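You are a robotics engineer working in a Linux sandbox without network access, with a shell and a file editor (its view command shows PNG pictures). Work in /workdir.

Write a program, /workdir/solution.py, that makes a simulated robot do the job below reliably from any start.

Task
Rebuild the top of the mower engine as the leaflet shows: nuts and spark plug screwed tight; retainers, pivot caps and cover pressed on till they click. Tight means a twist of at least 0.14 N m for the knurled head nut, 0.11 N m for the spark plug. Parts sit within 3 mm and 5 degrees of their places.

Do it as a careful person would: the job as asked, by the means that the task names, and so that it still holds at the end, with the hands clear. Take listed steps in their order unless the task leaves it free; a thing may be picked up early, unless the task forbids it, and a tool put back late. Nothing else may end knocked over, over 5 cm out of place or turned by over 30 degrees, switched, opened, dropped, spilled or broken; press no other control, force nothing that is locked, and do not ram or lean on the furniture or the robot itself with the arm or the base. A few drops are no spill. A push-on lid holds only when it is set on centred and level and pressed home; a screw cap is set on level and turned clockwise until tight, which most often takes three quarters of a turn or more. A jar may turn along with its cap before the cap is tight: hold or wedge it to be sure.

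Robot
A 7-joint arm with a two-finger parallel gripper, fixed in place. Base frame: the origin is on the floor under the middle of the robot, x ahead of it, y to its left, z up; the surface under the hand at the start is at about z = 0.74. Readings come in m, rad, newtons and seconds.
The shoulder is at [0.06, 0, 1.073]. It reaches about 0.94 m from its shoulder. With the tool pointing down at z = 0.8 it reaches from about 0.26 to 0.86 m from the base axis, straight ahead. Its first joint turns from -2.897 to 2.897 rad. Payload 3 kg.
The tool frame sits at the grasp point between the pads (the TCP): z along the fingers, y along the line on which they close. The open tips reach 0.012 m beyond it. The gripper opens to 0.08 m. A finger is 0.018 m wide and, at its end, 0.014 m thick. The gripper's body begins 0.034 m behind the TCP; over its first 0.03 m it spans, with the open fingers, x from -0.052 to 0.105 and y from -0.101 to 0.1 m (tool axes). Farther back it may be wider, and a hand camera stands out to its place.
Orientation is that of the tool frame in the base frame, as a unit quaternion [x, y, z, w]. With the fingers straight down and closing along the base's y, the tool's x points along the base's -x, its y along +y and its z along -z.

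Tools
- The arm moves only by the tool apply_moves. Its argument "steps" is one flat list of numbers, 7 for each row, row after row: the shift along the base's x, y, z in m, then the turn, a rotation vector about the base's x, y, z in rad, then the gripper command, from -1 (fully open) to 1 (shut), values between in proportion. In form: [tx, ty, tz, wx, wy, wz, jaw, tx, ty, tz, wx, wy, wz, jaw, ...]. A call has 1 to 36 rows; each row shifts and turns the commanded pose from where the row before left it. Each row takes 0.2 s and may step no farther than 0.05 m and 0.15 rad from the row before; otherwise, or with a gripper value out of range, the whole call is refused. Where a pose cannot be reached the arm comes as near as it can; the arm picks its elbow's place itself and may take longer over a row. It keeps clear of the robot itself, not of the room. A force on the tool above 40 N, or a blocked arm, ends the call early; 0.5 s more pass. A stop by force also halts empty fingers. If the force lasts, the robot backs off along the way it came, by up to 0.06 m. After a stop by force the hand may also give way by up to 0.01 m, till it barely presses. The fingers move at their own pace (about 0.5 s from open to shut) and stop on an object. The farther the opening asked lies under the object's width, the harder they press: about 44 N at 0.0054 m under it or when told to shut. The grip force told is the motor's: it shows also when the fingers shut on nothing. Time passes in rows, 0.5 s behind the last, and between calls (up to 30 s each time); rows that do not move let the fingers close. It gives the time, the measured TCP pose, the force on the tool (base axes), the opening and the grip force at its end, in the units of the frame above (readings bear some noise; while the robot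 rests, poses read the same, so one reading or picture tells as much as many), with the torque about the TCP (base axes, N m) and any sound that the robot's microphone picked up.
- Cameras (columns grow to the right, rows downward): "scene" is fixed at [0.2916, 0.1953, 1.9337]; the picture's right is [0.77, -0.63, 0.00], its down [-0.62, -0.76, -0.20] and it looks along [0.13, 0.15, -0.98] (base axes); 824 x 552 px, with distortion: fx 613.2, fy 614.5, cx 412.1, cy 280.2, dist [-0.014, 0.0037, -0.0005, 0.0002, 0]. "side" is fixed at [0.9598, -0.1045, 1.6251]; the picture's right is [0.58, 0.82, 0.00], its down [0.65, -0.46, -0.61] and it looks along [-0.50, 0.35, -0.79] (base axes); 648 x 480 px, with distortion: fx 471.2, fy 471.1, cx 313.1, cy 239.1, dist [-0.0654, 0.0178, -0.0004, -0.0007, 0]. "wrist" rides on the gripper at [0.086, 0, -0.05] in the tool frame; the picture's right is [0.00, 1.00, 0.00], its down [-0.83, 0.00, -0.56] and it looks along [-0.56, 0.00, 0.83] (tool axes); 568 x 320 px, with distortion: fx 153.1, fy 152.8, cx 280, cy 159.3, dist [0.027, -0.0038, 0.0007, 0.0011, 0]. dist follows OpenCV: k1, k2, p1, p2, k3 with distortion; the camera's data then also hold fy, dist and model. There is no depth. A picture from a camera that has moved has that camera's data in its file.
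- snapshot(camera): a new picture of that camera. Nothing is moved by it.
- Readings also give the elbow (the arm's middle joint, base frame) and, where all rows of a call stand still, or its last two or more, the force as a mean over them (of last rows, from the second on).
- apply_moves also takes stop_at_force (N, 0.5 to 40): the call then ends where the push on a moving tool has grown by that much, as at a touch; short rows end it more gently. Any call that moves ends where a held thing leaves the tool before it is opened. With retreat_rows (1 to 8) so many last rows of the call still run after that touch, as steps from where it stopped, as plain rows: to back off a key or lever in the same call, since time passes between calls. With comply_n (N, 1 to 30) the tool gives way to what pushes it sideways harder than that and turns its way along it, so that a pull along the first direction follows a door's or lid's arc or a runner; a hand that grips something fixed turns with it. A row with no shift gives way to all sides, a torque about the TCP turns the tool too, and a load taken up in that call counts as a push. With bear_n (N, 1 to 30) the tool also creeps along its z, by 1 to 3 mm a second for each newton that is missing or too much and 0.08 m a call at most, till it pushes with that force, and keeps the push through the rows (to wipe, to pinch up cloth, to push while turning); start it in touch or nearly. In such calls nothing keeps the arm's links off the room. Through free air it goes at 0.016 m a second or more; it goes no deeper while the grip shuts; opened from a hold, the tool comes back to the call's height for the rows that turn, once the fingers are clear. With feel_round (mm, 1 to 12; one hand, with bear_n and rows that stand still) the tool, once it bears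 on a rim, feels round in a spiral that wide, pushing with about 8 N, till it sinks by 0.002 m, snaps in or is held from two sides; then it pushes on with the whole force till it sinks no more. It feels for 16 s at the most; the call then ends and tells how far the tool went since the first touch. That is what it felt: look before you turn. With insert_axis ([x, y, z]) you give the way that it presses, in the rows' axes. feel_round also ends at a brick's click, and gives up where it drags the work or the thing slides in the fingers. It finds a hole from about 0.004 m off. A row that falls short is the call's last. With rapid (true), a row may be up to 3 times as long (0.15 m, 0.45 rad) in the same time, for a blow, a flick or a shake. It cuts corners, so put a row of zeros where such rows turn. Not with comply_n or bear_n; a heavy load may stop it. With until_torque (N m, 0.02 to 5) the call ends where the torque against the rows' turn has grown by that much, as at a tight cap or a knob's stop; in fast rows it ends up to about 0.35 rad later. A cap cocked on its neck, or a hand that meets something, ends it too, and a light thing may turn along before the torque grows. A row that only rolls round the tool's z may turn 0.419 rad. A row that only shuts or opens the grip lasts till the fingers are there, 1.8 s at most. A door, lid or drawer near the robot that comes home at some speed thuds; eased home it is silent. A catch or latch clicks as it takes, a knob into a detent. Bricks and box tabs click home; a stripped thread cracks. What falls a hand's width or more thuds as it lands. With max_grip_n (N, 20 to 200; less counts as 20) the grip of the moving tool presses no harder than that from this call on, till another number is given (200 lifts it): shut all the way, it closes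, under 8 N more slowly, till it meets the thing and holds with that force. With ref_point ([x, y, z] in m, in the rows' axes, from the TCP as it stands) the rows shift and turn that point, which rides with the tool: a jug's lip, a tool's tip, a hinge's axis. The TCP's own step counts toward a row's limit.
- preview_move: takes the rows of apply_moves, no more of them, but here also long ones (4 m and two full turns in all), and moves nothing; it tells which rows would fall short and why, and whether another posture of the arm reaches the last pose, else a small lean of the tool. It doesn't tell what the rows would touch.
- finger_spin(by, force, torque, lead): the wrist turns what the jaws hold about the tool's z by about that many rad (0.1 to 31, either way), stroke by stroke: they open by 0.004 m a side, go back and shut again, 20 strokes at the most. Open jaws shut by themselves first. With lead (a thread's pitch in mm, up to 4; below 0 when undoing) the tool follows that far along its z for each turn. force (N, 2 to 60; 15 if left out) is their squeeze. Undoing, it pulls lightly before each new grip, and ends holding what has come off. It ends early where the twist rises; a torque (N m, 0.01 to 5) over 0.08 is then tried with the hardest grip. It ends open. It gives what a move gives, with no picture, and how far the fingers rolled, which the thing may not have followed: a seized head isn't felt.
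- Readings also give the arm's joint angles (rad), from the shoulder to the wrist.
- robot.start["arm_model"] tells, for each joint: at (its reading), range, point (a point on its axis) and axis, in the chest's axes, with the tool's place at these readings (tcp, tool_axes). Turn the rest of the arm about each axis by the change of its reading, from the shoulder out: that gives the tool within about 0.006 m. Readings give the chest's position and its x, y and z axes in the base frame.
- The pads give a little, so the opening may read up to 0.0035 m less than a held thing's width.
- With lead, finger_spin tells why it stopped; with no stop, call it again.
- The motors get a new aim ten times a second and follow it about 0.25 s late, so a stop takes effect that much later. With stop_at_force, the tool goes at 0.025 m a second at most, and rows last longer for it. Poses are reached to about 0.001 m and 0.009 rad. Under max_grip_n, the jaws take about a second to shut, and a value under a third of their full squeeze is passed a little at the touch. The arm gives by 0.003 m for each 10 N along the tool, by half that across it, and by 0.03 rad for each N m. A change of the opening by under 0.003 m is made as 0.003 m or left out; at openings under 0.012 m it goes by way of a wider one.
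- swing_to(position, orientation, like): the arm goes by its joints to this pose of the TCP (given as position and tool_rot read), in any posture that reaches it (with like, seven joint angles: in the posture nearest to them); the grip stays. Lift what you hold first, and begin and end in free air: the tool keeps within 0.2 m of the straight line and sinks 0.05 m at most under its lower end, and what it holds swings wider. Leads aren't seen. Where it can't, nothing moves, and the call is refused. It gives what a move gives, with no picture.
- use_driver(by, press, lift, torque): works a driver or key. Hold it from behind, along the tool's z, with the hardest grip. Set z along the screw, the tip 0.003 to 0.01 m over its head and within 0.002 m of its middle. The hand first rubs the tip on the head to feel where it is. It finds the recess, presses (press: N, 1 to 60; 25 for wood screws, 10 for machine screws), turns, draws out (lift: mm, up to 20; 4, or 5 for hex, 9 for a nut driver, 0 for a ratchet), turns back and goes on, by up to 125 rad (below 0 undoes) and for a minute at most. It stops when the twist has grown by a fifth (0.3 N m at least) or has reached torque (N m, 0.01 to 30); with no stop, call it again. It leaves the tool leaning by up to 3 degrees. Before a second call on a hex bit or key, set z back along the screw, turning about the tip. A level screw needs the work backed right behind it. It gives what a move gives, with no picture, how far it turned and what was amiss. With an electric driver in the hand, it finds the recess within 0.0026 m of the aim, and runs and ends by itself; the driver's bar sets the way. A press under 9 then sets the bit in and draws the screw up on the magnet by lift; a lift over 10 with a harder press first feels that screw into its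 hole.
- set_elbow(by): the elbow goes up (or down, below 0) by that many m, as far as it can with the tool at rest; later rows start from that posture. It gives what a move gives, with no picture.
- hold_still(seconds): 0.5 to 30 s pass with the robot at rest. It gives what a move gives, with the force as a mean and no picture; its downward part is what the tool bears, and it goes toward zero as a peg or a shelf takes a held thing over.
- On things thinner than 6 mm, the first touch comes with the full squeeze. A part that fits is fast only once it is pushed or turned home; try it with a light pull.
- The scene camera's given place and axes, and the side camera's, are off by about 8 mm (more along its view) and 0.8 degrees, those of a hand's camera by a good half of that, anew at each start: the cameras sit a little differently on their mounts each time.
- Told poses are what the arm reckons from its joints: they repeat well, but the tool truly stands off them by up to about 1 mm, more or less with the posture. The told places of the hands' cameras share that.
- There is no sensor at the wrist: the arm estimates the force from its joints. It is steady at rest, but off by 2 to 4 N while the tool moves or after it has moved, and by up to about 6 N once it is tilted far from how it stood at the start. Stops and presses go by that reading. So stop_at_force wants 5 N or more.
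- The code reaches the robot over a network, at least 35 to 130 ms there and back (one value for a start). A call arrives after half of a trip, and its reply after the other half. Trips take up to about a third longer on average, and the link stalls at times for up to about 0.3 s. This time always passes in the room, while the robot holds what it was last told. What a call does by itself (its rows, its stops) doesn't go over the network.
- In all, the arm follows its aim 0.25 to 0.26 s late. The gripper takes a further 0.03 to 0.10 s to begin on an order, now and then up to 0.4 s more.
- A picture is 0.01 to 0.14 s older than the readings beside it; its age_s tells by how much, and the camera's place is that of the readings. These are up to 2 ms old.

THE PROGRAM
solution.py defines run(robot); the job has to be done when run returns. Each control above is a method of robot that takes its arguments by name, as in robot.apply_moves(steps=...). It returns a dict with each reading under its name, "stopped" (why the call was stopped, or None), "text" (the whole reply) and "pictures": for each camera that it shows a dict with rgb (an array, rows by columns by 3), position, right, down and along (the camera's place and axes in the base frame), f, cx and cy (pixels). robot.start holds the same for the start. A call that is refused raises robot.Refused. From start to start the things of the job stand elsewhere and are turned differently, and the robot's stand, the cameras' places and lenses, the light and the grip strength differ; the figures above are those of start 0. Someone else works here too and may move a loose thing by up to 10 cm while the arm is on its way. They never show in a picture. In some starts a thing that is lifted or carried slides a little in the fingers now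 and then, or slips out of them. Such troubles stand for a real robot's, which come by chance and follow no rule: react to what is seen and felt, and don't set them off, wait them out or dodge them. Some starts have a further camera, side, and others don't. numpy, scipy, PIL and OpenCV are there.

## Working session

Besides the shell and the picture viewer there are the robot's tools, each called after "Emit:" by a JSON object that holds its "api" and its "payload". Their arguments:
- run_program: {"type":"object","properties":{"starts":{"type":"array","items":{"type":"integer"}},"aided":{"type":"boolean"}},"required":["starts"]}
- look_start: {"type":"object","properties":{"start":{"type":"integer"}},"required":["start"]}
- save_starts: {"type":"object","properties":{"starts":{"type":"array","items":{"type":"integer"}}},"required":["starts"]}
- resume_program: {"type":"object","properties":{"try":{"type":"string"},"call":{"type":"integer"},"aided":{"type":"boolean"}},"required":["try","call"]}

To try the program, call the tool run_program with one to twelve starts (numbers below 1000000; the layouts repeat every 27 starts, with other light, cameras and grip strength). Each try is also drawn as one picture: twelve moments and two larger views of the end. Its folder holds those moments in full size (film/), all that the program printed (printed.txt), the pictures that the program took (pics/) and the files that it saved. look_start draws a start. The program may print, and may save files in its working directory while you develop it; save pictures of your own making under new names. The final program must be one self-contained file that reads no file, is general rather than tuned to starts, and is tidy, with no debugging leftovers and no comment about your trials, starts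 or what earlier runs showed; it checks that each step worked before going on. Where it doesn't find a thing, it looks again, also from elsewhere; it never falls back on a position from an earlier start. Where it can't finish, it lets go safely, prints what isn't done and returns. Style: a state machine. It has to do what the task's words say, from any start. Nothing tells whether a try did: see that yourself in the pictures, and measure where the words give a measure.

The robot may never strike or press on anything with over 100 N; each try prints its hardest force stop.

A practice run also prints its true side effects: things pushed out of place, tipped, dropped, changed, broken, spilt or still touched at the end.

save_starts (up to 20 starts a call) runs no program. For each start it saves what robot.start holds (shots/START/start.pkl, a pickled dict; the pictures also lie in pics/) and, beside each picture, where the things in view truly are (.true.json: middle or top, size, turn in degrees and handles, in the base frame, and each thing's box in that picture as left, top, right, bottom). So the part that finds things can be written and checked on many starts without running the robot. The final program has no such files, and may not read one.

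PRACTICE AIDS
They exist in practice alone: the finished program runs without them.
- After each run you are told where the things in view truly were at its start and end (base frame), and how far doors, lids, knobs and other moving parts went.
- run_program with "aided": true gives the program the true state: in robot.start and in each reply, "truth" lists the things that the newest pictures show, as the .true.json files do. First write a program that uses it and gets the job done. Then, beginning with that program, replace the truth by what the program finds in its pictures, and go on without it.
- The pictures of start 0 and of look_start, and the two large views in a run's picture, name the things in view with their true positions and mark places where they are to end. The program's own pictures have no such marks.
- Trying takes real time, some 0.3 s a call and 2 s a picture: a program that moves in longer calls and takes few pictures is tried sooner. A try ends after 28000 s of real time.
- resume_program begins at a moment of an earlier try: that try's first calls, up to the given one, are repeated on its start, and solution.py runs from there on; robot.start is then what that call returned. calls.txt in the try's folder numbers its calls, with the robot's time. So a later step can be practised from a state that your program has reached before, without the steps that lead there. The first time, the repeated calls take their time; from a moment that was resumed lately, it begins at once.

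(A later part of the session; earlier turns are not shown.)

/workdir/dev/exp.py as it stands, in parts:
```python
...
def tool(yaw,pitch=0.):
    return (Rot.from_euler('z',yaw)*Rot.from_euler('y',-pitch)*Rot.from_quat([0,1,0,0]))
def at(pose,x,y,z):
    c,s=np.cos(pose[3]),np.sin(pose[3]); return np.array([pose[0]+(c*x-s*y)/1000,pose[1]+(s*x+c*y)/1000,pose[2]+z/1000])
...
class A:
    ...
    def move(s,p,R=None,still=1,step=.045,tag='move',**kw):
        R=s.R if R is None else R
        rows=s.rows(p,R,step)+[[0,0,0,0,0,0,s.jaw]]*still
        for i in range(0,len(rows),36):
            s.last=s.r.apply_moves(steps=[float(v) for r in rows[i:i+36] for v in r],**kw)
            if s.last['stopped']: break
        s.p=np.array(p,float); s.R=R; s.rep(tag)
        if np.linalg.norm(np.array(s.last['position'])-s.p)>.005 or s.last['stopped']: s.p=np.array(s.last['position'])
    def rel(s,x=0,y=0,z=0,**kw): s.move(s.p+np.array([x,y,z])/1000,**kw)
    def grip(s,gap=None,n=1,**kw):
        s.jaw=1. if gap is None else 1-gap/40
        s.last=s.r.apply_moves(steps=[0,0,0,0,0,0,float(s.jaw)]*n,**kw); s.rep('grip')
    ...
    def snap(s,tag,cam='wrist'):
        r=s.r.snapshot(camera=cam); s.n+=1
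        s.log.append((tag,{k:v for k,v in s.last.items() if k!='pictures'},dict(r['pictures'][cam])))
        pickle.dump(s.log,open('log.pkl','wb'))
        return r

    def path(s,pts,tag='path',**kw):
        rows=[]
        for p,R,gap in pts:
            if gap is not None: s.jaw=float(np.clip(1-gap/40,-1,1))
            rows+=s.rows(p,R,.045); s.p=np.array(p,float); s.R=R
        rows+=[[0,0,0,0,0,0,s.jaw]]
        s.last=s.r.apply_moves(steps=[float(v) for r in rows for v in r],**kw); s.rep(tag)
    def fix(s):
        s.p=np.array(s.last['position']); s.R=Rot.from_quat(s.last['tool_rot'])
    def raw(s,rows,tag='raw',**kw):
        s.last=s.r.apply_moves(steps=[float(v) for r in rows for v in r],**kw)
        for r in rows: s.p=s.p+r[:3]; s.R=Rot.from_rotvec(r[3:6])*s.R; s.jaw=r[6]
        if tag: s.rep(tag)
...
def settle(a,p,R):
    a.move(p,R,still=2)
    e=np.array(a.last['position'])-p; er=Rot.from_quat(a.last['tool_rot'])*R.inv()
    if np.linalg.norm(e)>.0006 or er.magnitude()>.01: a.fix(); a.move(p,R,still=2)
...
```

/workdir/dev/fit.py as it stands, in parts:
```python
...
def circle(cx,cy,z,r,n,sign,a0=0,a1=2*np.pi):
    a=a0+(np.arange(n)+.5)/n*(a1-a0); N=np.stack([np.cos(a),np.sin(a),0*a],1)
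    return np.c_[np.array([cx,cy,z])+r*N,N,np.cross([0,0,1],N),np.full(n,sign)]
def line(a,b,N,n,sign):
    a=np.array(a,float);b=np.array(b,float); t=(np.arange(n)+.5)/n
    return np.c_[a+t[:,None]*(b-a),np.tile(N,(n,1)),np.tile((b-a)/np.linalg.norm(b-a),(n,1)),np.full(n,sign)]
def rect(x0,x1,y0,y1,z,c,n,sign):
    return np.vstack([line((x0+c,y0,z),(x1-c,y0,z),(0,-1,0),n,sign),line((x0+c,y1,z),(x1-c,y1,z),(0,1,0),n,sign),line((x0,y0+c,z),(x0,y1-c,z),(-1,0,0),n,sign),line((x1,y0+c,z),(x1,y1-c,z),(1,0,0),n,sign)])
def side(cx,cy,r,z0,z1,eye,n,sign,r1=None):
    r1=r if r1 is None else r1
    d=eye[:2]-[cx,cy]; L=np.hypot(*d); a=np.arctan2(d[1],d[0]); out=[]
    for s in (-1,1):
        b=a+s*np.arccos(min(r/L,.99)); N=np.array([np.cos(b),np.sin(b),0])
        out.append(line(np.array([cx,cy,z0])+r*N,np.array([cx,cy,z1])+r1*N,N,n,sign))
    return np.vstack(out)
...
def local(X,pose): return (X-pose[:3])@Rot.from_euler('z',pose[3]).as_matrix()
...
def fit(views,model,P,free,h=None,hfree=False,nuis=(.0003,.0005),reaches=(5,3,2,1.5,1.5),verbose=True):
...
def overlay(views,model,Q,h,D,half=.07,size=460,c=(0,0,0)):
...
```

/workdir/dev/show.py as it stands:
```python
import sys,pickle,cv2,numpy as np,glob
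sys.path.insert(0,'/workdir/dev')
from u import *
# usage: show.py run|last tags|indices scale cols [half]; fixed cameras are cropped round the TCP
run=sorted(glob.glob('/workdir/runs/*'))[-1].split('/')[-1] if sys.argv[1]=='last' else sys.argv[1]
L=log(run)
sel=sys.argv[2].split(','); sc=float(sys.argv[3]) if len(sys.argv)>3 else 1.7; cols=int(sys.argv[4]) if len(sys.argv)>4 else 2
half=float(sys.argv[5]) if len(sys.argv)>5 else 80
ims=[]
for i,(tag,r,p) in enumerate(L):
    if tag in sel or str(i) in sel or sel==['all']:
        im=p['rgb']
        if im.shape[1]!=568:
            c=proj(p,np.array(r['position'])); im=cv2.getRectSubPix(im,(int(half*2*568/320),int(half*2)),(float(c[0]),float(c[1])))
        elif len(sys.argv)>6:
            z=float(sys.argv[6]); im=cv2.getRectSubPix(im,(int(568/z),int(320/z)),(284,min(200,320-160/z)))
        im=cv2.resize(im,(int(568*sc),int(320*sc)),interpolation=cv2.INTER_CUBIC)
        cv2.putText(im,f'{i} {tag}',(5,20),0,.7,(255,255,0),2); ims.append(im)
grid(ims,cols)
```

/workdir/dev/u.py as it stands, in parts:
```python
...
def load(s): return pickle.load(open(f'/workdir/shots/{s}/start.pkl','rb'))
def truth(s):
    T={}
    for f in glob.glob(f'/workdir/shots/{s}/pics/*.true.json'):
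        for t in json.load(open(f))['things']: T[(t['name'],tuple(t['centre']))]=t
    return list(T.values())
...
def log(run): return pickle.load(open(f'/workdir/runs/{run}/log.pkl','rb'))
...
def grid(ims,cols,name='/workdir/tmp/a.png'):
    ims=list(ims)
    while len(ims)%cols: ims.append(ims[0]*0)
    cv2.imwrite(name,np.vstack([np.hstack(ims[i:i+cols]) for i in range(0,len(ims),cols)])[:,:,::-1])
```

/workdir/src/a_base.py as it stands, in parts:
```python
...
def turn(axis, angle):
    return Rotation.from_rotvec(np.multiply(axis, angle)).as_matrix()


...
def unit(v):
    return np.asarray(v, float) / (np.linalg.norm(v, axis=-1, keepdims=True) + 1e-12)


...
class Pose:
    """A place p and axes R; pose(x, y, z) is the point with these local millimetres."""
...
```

```bash
cd /workdir; python dev/show.py last all 1.3 2 80 1.3; cat > tmp/m.py <<'E'
import sys; sys.path.insert(0,'/workdir/dev')
from fit import *
L=log('026_start3'); h=np.array([0.9,-2.85,1.15,4,-9.4,2])/1000
V=[l[2] for l in L][:4]
def head(Q,eye):
    m=1e-3; C=[]
    for x in (-16,16):
        C+=[side(x*m,27*m,3.75*m,32*m,44*m,eye,5,0),side(x*m,27*m,6.4*m,10*m,28*m,eye,6,0),side(x*m,0,2.75*m,21*m,27*m,eye,3,0),circle(x*m,54*m,0,4.3*m,12,1)]
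    C.append(rect(-Q['w'],Q['w'],Q['y0'],Q['y1'],Q['H'],3*m,10,0))
    return np.vstack(C)
Q=dict(x=.449,y=.4505,z=.9355,yaw=np.radians(-45.74),w=.0294,y0=-.0139,y1=.0674,H=.010)
ims=overlay(V,head,Q,h,np.zeros((4,6)),half=.055,size=700,c=(0,.025,.01))
grid(ims,2,'/workdir/tmp/b.png')
E
python tmp/m.py
```

```text
(no output)
```

View /workdir/tmp/a.png

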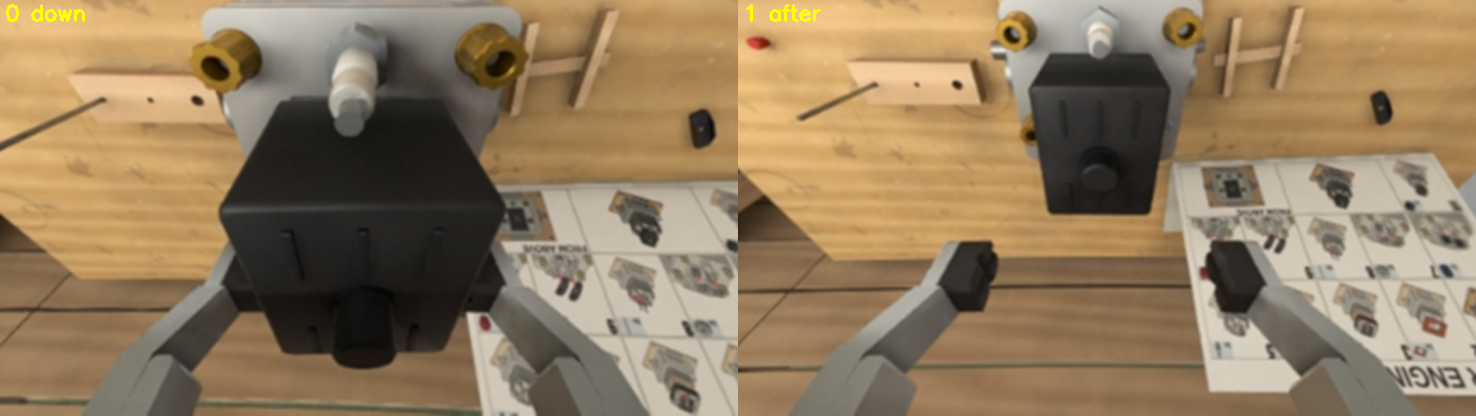

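View /workdir/tmp/b.png

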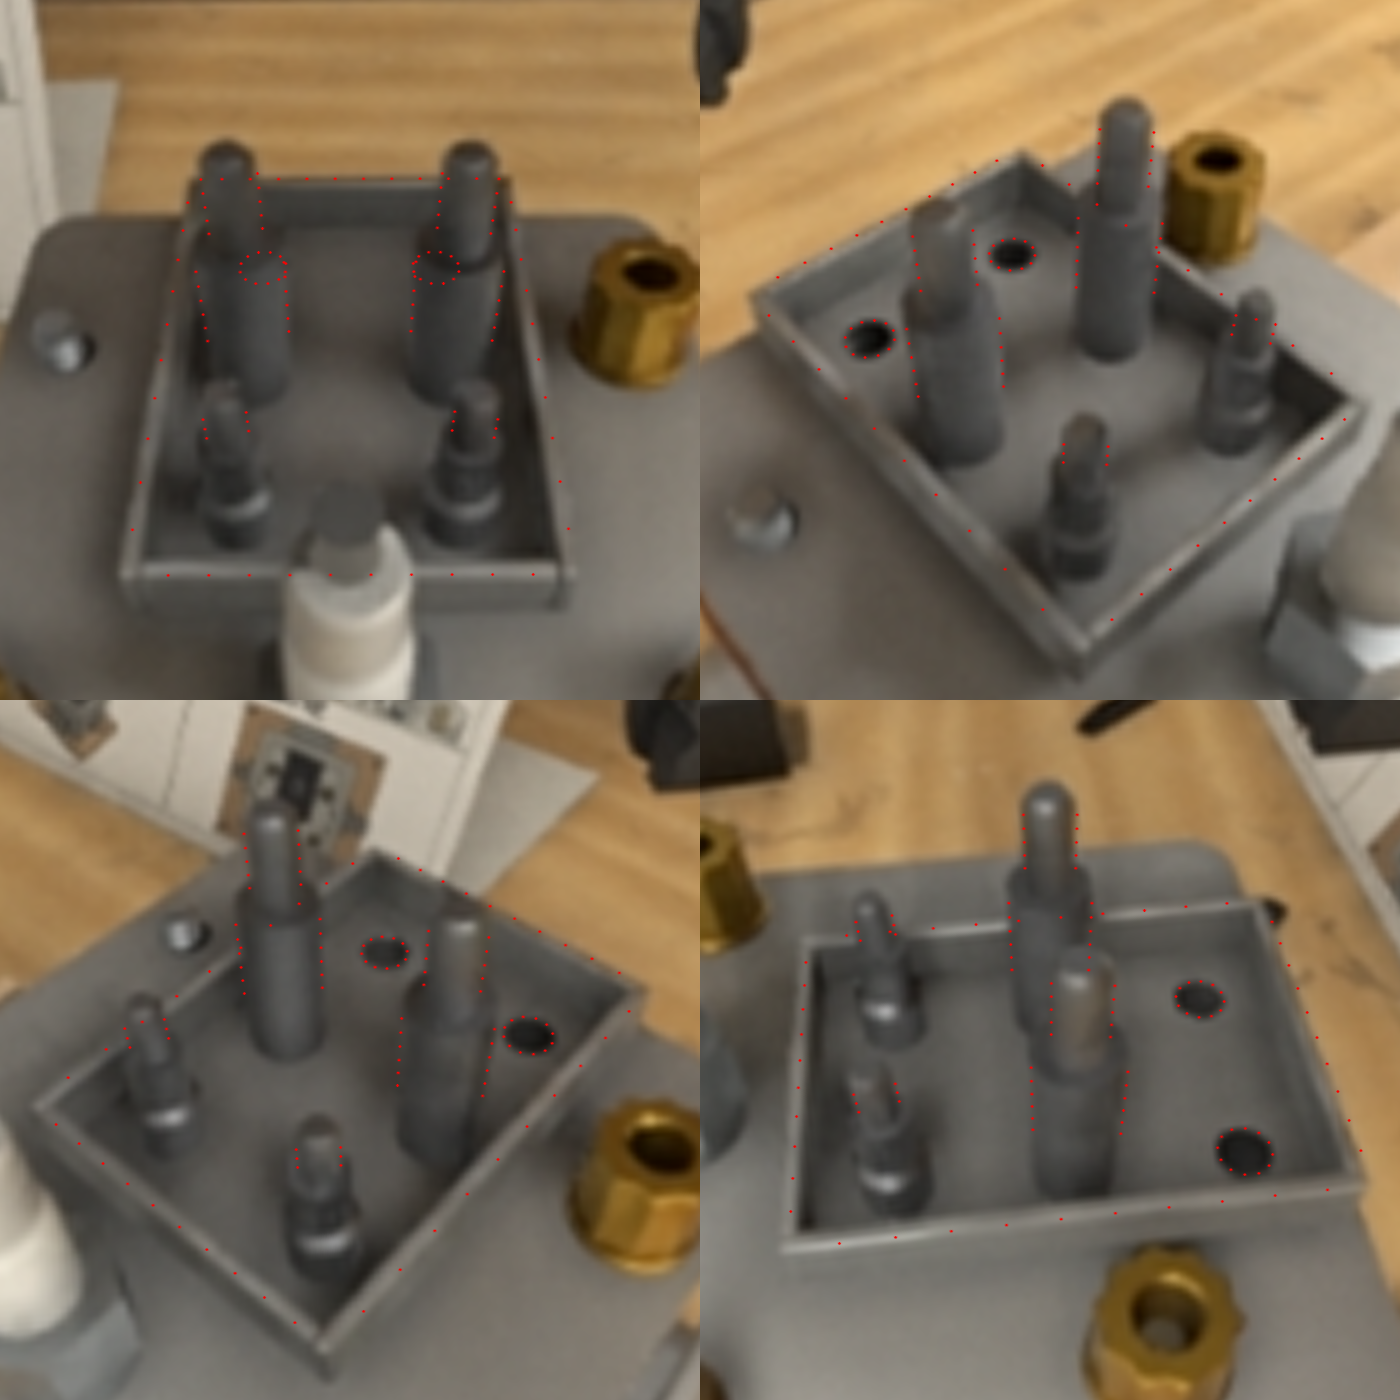

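```bash
cd /workdir; cat > tmp/m.py <<'E'
import sys; sys.path.insert(0,'/workdir/dev')
from fit import *
h=np.array([0.9,-2.85,1.15,4,-9.4,2])/1000; m=1e-3
def cover(Q,eye):
    w,l,H=Q['w'],Q['l'],Q['H']; C=[]
    for (a,b,N) in (((-w,-l),(w,-l),(0,-1,0)),((w,-l),(w,l),(1,0,0)),((w,l),(-w,l),(0,1,0)),((-w,l),(-w,-l),(-1,0,0))):
        a=np.array(a);b=np.array(b); u=(b-a)/np.linalg.norm(b-a)*4*m; front=(eye[:2]-a)@N[:2]>0
        z=0 if front else H
        C.append(line((*(a+u),z),(*(b-u),z),N,12,1))
    return np.vstack(C)
L=log('033_start3'); L2=log('034_start3')
H3=np.array([.4490,.4505,.9355,np.radians(-45.74)])
P=dict(x=.07646,y=.6501,z=.74,yaw=np.radians(-38.4),w=.0333,l=.0443,H=.055)
Q,_,D=fit([L[6][2],L[7][2]],cover,P,['x','y','yaw','w','l'],h); ims=overlay([L[6][2],L[7][2]],cover,Q,h,D,half=.08,c=(0,0,.03))
for v,z in ((L[10],1.0477-.0498),(L2[0],.9458)):
    P.update(x=.4682,y=.4692,z=z,yaw=H3[3]); Q,_,D=fit([v[2]],cover,P,['x','y','yaw','z'],h); print(local(np.array([Q['x'],Q['y'],Q['z']]),H3)*1000,local(np.array(v[1]['position']),H3)*1000); ims+=overlay([v[2]],cover,Q,h,D,half=.08,c=(0,0,.03))
grid(ims,2)
E
python tmp/m.py; cat > solution.py <<'E'
import sys; sys.path.insert(0,'/workdir/dev')
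from exp import *
def run(robot):
    a=A(robot); R=tool(H3[3]+D(90)); settle(a,at(H3,0,26.75,50+58),R); a.move(at(H3,0,26.75,50+13),R,step=.01)
    a.raw([[0,0,0,0,0,0,1]]*10,bear_n=25,feel_round=3); print(a.last['text']); print((a.last['position'][2]-H3[2])*1000-50, Rot.from_euler('z',-H3[3]).apply(a.last['position']-H3[:3])*1000)
    a.snap('down'); a.grip(80); a.fix(); a.rel(z=60); a.snap('after')
E
```

```text
{'x': ((76.37), (0.26)), 'y': ((650.48), (0.28)), 'yaw': (-38.32), 'w': ((33.21), (0.1)), 'l': ((44.47), (0.17))}
h [ 0.9  -2.85  1.15  4.   -9.4   2.  ] [0. 0. 0. 0. 0. 0.]
med res [0.06, 0.12]
{'x': ((467.29), (0.32)), 'y': ((469.21), (0.34)), 'yaw': (-45.24), 'z': ((998.49), (0.32))}
h [ 0.9  -2.85  1.15  4.   -9.4   2.  ] [0. 0. 0. 0. 0. 0.]
med res [0.21]
[-0.63669412 26.16073858 62.99364679] [ -0.41316749  26.5133795  112.2       ]
{'x': ((467.36), (0.32)), 'y': ((469.57), (0.35)), 'yaw': (-44.79), 'z': ((946.38), (0.34))}
h [ 0.9  -2.85  1.15  4.   -9.4   2.  ] [0. 0. 0. 0. 0. 0.]
med res [0.21]
[-0.84677767 26.45504166 10.87943304] [-2.19083257 27.26830124 58.6       ]
```

Emit:
{"api": "resume_program", "payload": {"try": "033_start3", "call": 543}}

```text
start 3: the program ran to its end; ended at 947 s after 7 calls; force stops 0; side effects: none; picture: runs/035_start3/film.png
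truly, at the start (base frame, m): copper head gasket middle [0.325, 0.631, 0.755], turned -38.0 degrees; cylinder head middle [0.169, 0.53, 0.78], turned 110.0 degrees; push rod middle [0.677, 0.316, 0.808], turned -46.0 degrees; valve spring middle [0.6, 0.103, 0.75], turned 57.0 degrees; rocker arm middle [0.244, 0.834, 0.745], turned 172.0 degrees; push rod middle [0.712, 0.277, 0.808], turned -46.0 degrees; valve spring middle [0.673, 0.481, 0.75], turned -108.0 degrees; rocker arm middle [0.407, 0.706, 0.745], turned 1.0 degrees; knurled head nut middle [0.539, 0.266, 0.749], turned -26.0 degrees; knurled head nut middle [0.514, 0.223, 0.749], turned 132.0 degrees; knurled head nut middle [0.703, -0.018, 0.749], turned 86.0 degrees; knurled head nut middle [0.553, 0.21, 0.749], turned 41.0 degrees; spark plug middle [0.45, 0.205, 0.75], turned -124.0 degrees; spring retainer middle [0.557, 0.576, 0.744], turned 118.0 degrees; spring retainer middle [0.755, 0.442, 0.744], turned 97.0 degrees; red pivot cap middle [0.589, 0.148, 0.748], turned 51.0 degrees
truly, at the end (base frame, m): copper head gasket middle [0.457, 0.458, 0.901], turned -45.0 degrees; cylinder head middle [0.458, 0.457, 0.942], turned -46.0 degrees; push rod middle [0.501, 0.478, 0.903], turned -136.0 degrees; valve spring middle [0.462, 0.438, 0.945], turned 138.0 degrees; rocker arm middle [0.244, 0.834, 0.745], turned 172.0 degrees; push rod middle [0.712, 0.277, 0.808], turned -46.0 degrees; valve spring middle [0.44, 0.463, 0.945], turned -160.0 degrees; rocker arm middle [0.481, 0.459, 0.971], turned -46.0 degrees; knurled head nut middle [0.393, 0.461, 0.944], turned 59.0 degrees; knurled head nut middle [0.508, 0.44, 0.944], turned 81.0 degrees; knurled head nut middle [0.703, -0.018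, 0.749], turned 86.0 degrees; knurled head nut middle [0.461, 0.393, 0.944], turned 127.0 degrees; spark plug middle [0.426, 0.427, 0.958], turned 137.0 degrees; spring retainer middle [0.557, 0.576, 0.744], turned 118.0 degrees; spring retainer middle [0.461, 0.439, 0.96], turned 92.0 degrees; red pivot cap middle [0.481, 0.458, 0.979], turned -10.0 degrees
1 move [0.4679, 0.4696, 1.0432] [-0.3  0.4 -0.3] [-1  2 -2] F [1.1, 1.6, 1.4] T [-0.18, 0.23, 0.01] gap 0.0668 43.1 t 938.5  
2 move [0.4683, 0.4692, 0.9984] [ 0.1  0.  -0.1] [-1  2 -2] F [0.3, 0.8, 0.6] T [-0.24, 0.11, 0.02] gap 0.0668 43.1 t 940.3  
3 raw [0.4683, 0.4686, 0.9851] [  0.1  -0.6 -13.4] [  6   0 -10] F [-0.5, 0.9, 1.6] T [-0.11, -0.06, -0.12] gap 0.0668 43.1 t 945.1 stopped in row 10: it sank and bears again, or is held from two sides; aim is now the measured one {'the tool went since the first touch': [0.0005, -0.0008, -0.0109], 'heard': 'snap'}
      the tool went since the first touch: [0.0005, -0.0008, -0.0109] | heard: snap
time: 945.1
position: [0.4683, 0.4686, 0.9851]
tool_rot: [-0.372, 0.928, 0.003, 0.001]
ft_force: [-0.5, 0.9, 1.6]
mean force: [-1.4, 0.58, 8.83]
wrist_torque: [-0.11, -0.06, -0.12]
finger_gap: 0.0668
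grip_force: 43.1
joint angles: [0.846, 0.304, 0.007, 1.892, 0.003, 0.941, 0.087]
elbow: [0.174, 0.1301, 1.35]
joints allow a turn about the tool's z of: [2.094, -3.84]
the tool went since the first touch: [0.0005, -0.0008, -0.0109]
chest position: [-0.0002, 0.0001, 1.073]
chest axes: [[1.0, 0.0, 0.0], [0.0, 1.0, 0.0], [0.0, 0.0, 1.0]]
heard: snap
stops so far: 2, the hardest at 40 N
stopped in row 10: it sank and bears again, or is held from two sides; the commanded pose is now the measured one
-0.4000000000000199 [ 0.5069079  26.45454676 49.6       ]
5 grip [0.4684, 0.4686, 0.9851] [  0.2  -0.6 -13.4] [  6   0 -10] F [0.2, 0.5, 1.1] T [-0.13, -0.04, -0.11] gap 0.08 0.1 t 946.1  
6 move [0.4689, 0.4686, 1.0445] [ 0.5  0.  -0.6] [0 0 0] F [0.2, 1.6, 2.5] T [-0.21, 0.05, -0.1] gap 0.08 0.2 t 947.3
```

```bash
cd /workdir; cat > solution.py <<'E'
import sys; sys.path.insert(0,'/workdir/dev')
from exp import *
def run(robot):
    a=A(robot); a.grip(); R=tool(H3[3]); settle(a,at(H3,16.3,27,12+56),R)
    for z in (53,51,49,47,45,43,41,39,37,35):
        a.raw([[0,0,at(H3,0,0,12+z)[2]-a.p[2],0,0,0,1],[0,0,0,0,0,0,1],[0,0,0,0,0,0,1]],None)
        L=a.last; print(z,round((L['position'][2]-H3[2])*1000-12,1),L['ft_force'],L.get('heard'))
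        if L['ft_force'][2]>30 or L.get('heard'): break
    a.snap('down'); a.rel(z=60); a.snap('after')
E
```

```text
(no output)
```

Emit:
{"api": "resume_program", "payload": {"try": "033_start3", "call": 529}}

```text
start 3: the program ran to its end; ended at 933 s after 12 calls; force stops 0; side effects: none; picture: runs/036_start3/film.png
truly, at the start (base frame, m): copper head gasket middle [0.325, 0.631, 0.755], turned -38.0 degrees; cylinder head middle [0.169, 0.53, 0.78], turned 110.0 degrees; push rod middle [0.677, 0.316, 0.808], turned -46.0 degrees; valve spring middle [0.6, 0.103, 0.75], turned 57.0 degrees; rocker arm middle [0.244, 0.834, 0.745], turned 172.0 degrees; push rod middle [0.712, 0.277, 0.808], turned -46.0 degrees; valve spring middle [0.673, 0.481, 0.75], turned -108.0 degrees; rocker arm middle [0.407, 0.706, 0.745], turned 1.0 degrees; knurled head nut middle [0.539, 0.266, 0.749], turned -26.0 degrees; knurled head nut middle [0.514, 0.223, 0.749], turned 132.0 degrees; knurled head nut middle [0.703, -0.018, 0.749], turned 86.0 degrees; knurled head nut middle [0.553, 0.21, 0.749], turned 41.0 degrees; spark plug middle [0.45, 0.205, 0.75], turned -124.0 degrees; spring retainer middle [0.557, 0.576, 0.744], turned 118.0 degrees; spring retainer middle [0.755, 0.442, 0.744], turned 97.0 degrees; red pivot cap middle [0.589, 0.148, 0.748], turned 51.0 degrees
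truly, at the end (base frame, m): copper head gasket middle [0.457, 0.458, 0.901], turned -45.0 degrees; cylinder head middle [0.458, 0.457, 0.942], turned -46.0 degrees; push rod middle [0.501, 0.478, 0.903], turned -136.0 degrees; valve spring middle [0.462, 0.438, 0.945], turned 138.0 degrees; rocker arm middle [0.244, 0.834, 0.745], turned 172.0 degrees; push rod middle [0.712, 0.277, 0.808], turned -46.0 degrees; valve spring middle [0.44, 0.463, 0.945], turned -160.0 degrees; rocker arm middle [0.481, 0.459, 0.971], turned -46.0 degrees; knurled head nut middle [0.393, 0.461, 0.944], turned 59.0 degrees; knurled head nut middle [0.508, 0.44, 0.944], turned 81.0 degrees; knurled head nut middle [0.703, -0.018, 0.749], turned 86.0 degrees; knurled head nut middle [0.461, 0.393, 0.944], turned 127.0 degrees; spark plug middle [0.426, 0.427, 0.958], turned 137.0 degrees; spring retainer middle [0.557, 0.576, 0.744], turned 118.0 degrees; spring retainer middle [0.461, 0.439, 0.96], turned 92.0 degrees; red pivot cap middle [0.481, 0.458, 0.978], turned -10.0 degrees
1 grip [0.4792, 0.4573, 1.0467] [0. 0. 0.] [0 0 0] F [0.0, 1.6, 1.3] T [-0.15, 0.06, -0.11] gap 0.0 33.2 t 922.4  
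2 move [0.4801, 0.4583, 1.0035] [0.4 0.6 0. ] [-4  0  8] F [-0.1, 0.9, 1.3] T [-0.02, 0.09, 0.05] gap 0.0 33.4 t 923.5  
3 move [0.4801, 0.4582, 1.0036] [0.4 0.5 0.1] [ 3  3 -1] F [-0.1, 1.0, 1.1] T [-0.01, 0.11, 0.06] gap 0.0 33.0 t 924.7  
53 53.3 [0.1, 1.4, 1.4] None
51 51.3 [0.6, 1.9, 2.5] None
49 51.0 [0.5, 1.5, 6.0] None
47 50.9 [-0.2, 1.0, 7.8] None
45 50.7 [-0.9, 0.2, 11.2] None
43 49.7 [-0.3, -0.5, 13.5] snap
5 move [0.4795, 0.4575, 1.0508] [-0.2 -0.2  0.3] [ 4  5 -1] F [0.1, 2.4, 1.5] T [-0.33, 0.14, 0.06] gap 0.0 33.2 t 932.9
```

```bash
cd /workdir
cat > src/c_view.py <<'E'
# ------------------------------------------------------------------------------------------------
# Pictures
# ------------------------------------------------------------------------------------------------

class View:
    """One picture with its lens and place. mount is the camera's offset from its told place."""

    def __init__(self, picture, mount=None, hand=None, gap=80.0):
        self.rgb = np.asarray(picture["rgb"], np.float32)
        self.height, self.width = self.rgb.shape[:2]
        self.focal = np.array([picture["f"], picture.get("fy", picture["f"])])
        self.centre = np.array([picture["cx"], picture["cy"]])
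        self.lens = np.array(picture.get("dist", np.zeros(5)), float)
        axes = np.transpose([picture[k] for k in ("right", "down", "along")])
        self.told = Pose(picture["position"], Rotation.from_matrix(axes).as_matrix())
        self.mount = np.zeros(6) if mount is None else mount
        self.hand, self.gap = hand, gap
        self.widest = 1.08 * np.linalg.norm([self.width, self.height] / self.focal) / 2
        self.cache = {}

    @property
    def camera(self):
        return self.told @ Pose(self.mount[:3], turn(self.mount[3:], 1))

    def pixels(self, points, camera=None):
        """Where the points show; those outside the lens's field go far off the picture."""
        d = (camera or self.camera).local(points)
        xy = d[..., :2] / np.maximum(d[..., 2:], 1e-3)
        r = np.sum(xy * xy, -1, keepdims=True)
        outside = r > self.widest ** 2
        r = np.minimum(r, self.widest ** 2)
        k1, k2, p1, p2, k3 = self.lens
        bent = (xy * (1 + r * (k1 + r * (k2 + r * k3)) + 2 * xy[..., :1] * p2 + 2 * xy[..., 1:] * p1)
                + r * [p2, p1])
        return np.where(outside, np.clip(xy, -9, 9), bent) * self.focal + self.centre

    def rays(self, pixels):
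        matrix = np.array([[self.focal[0], 0, self.centre[0]], [0, self.focal[1], self.centre[1]],
                           [0, 0, 1]])
        xy = cv2.undistortPoints(np.asarray(pixels, float).reshape(-1, 1, 2), matrix, self.lens)
        return unit(np.c_[xy[:, 0], np.ones(len(xy))] @ self.camera.R.T)

    def on_plane(self, pixels, z):
        rays, eye = self.rays(pixels), self.camera.p
        return eye + rays * ((z - eye[2]) / np.minimum(rays[:, 2:], -1e-3))

    def sample(self, image, pixels, border=0.0):
        at = np.asarray(pixels, np.float32)
        flat = at.reshape(-1, at.shape[-2] if at.ndim > 2 else 1, 2)
        got = cv2.remap(image, flat, None, cv2.INTER_LINEAR, borderValue=(border,) * 4)
        return got.reshape(at.shape[:-1] + image.shape[2:])

    def paint(self, mask, points, value=0.0, grow=0):
        """Fills the outline of a convex set of points."""
        points = points[self.camera.local(points)[:, 2] > 5]
        if len(points) > 2:
            hull = cv2.convexHull(np.int32(self.pixels(points) * 16))
            cv2.fillConvexPoly(mask, hull, value, shift=4)
            if grow:
                cv2.polylines(mask, [hull], True, value, 2 * grow, shift=4)

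    @property
    def open(self):
        """1 where the picture shows the room, 0 at its border and on the robot's own fingers."""
        if "open" not in self.cache:
            mask = np.zeros((self.height, self.width), np.float32)
            mask[3:-3, 3:-3] = 1
            if self.hand is not None:
                for side, piece in itertools.product((-1, 1), FINGER_OUTLINE):
                    corners = (piece + [0, self.gap / 2, 0]) * [1, side, 1]
                    self.paint(mask, self.hand.points(corners), grow=1)
                self.paint(mask, self.hand.points(box_points((-32, -100, -60), (32, 100, -34))))
            self.cache["open"] = mask
        return self.cache["open"]

    @property
    def tint(self):
        """Redness, blueness and lightness as logarithms, zero for the table's wood."""
        if "tint" not in self.cache:
            r, g, b = np.moveaxis(np.log(self.rgb + 6), 2, 0)
            tint = np.dstack([r - g, b - g, (r + g) / 2])
            wood = (tint[..., 0] > 0.08) & (tint[..., 0] < 0.45) & (tint[..., 1] < -0.33)
            base = np.median(tint[wood], axis=0) if wood.mean() > 0.02 else (0.22, -0.6, 5.1)
            self.cache["tint"] = (tint - base).astype(np.float32)
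        return self.cache["tint"]


def box_points(low, high):
    return np.array(list(itertools.product(*zip(low, high))), float)


FINGER_OUTLINE = [box_points((-9.5, 0, -7), (9.5, 14.5, 12.5)),
                  np.vstack([box_points((-10, 7, -7), (10, 15, -6)),
                             box_points((-11, 12, -36), (11, 28, -34))])]


class Sheet:
    """A square grid of points on a level plane, on which pictures are laid out from above."""

    def __init__(self, middle, half, step):
        self.middle, self.step = np.array(middle, float), step
        self.size = 2 * int(half / step) + 1
        self.points = self.point(*np.indices((self.size, self.size)))

    def point(self, i, j):
        offset = np.stack(np.broadcast_arrays(i - self.size // 2, j - self.size // 2, 0), -1)
        return self.middle + offset * self.step * MM

    def cell(self, points):
        return (np.asarray(points) - self.middle)[..., :2] / (self.step * MM) + self.size // 2

    def lay(self, view, image):
        return view.sample(image, view.pixels(self.points))


E
cat > dev/lib.py <<'E'
import glob,os,sys,pickle
sys.path.insert(0,'/workdir/dev')
_src=''.join(open(f).read() for f in sorted(glob.glob('/workdir/src/*.py')))
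open('/workdir/tmp/_all.py','w').write(_src)
exec(compile(_src,'/workdir/tmp/_all.py','exec'))
from u import load,truth,grid
def handof(r): return Pose(r['position'],Rotation.from_quat(r['tool_rot']).as_matrix())
def u8(a): return np.clip(a,0,255).astype(np.uint8)
def label(im,t,xy=(4,16),c=(255,255,0),s=.55): cv2.putText(im,str(t),tuple(int(v) for v in xy),0,s,c,1,cv2.LINE_AA); return im
E
cat > tmp/m.py <<'E'
import sys; sys.path.insert(0,'/workdir/dev')
from lib import *
from u import log
ims=[]
for s in range(0,40,2):
    S=load(s); v=View(S['pictures']['wrist'],hand=handof(S)); T=truth(s)
    g=[t for t in T if 'gasket' in t['name']]; r=[t for t in T if 'rod' in t['name']]
    if not g or not r: continue
    c=(np.array(g[0]['centre'])+r[0]['centre'])/2; c[2]=.9
    sh=Sheet(c,150,1.); ims.append(label(u8(sh.lay(v,v.rgb*v.open[...,None])),s))
grid(ims,5)
ims=[]
for run,i in (('032_start3',1),('033_start3',6),('030_start3',4),('026_start3',0)):
    t,r,p=log(run)[i]; v=View(p,np.array([0.9,-2.85,1.15,4,-9.4,2])/1000,handof(r),r['finger_gap']*1000); im=u8(v.rgb); im[v.open==0,2]=255; ims.append(cv2.resize(im,None,fx=1.4,fy=1.4))
grid(ims,2,'/workdir/tmp/b.png')
E
python tmp/m.py
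```

```text
(no output)
```

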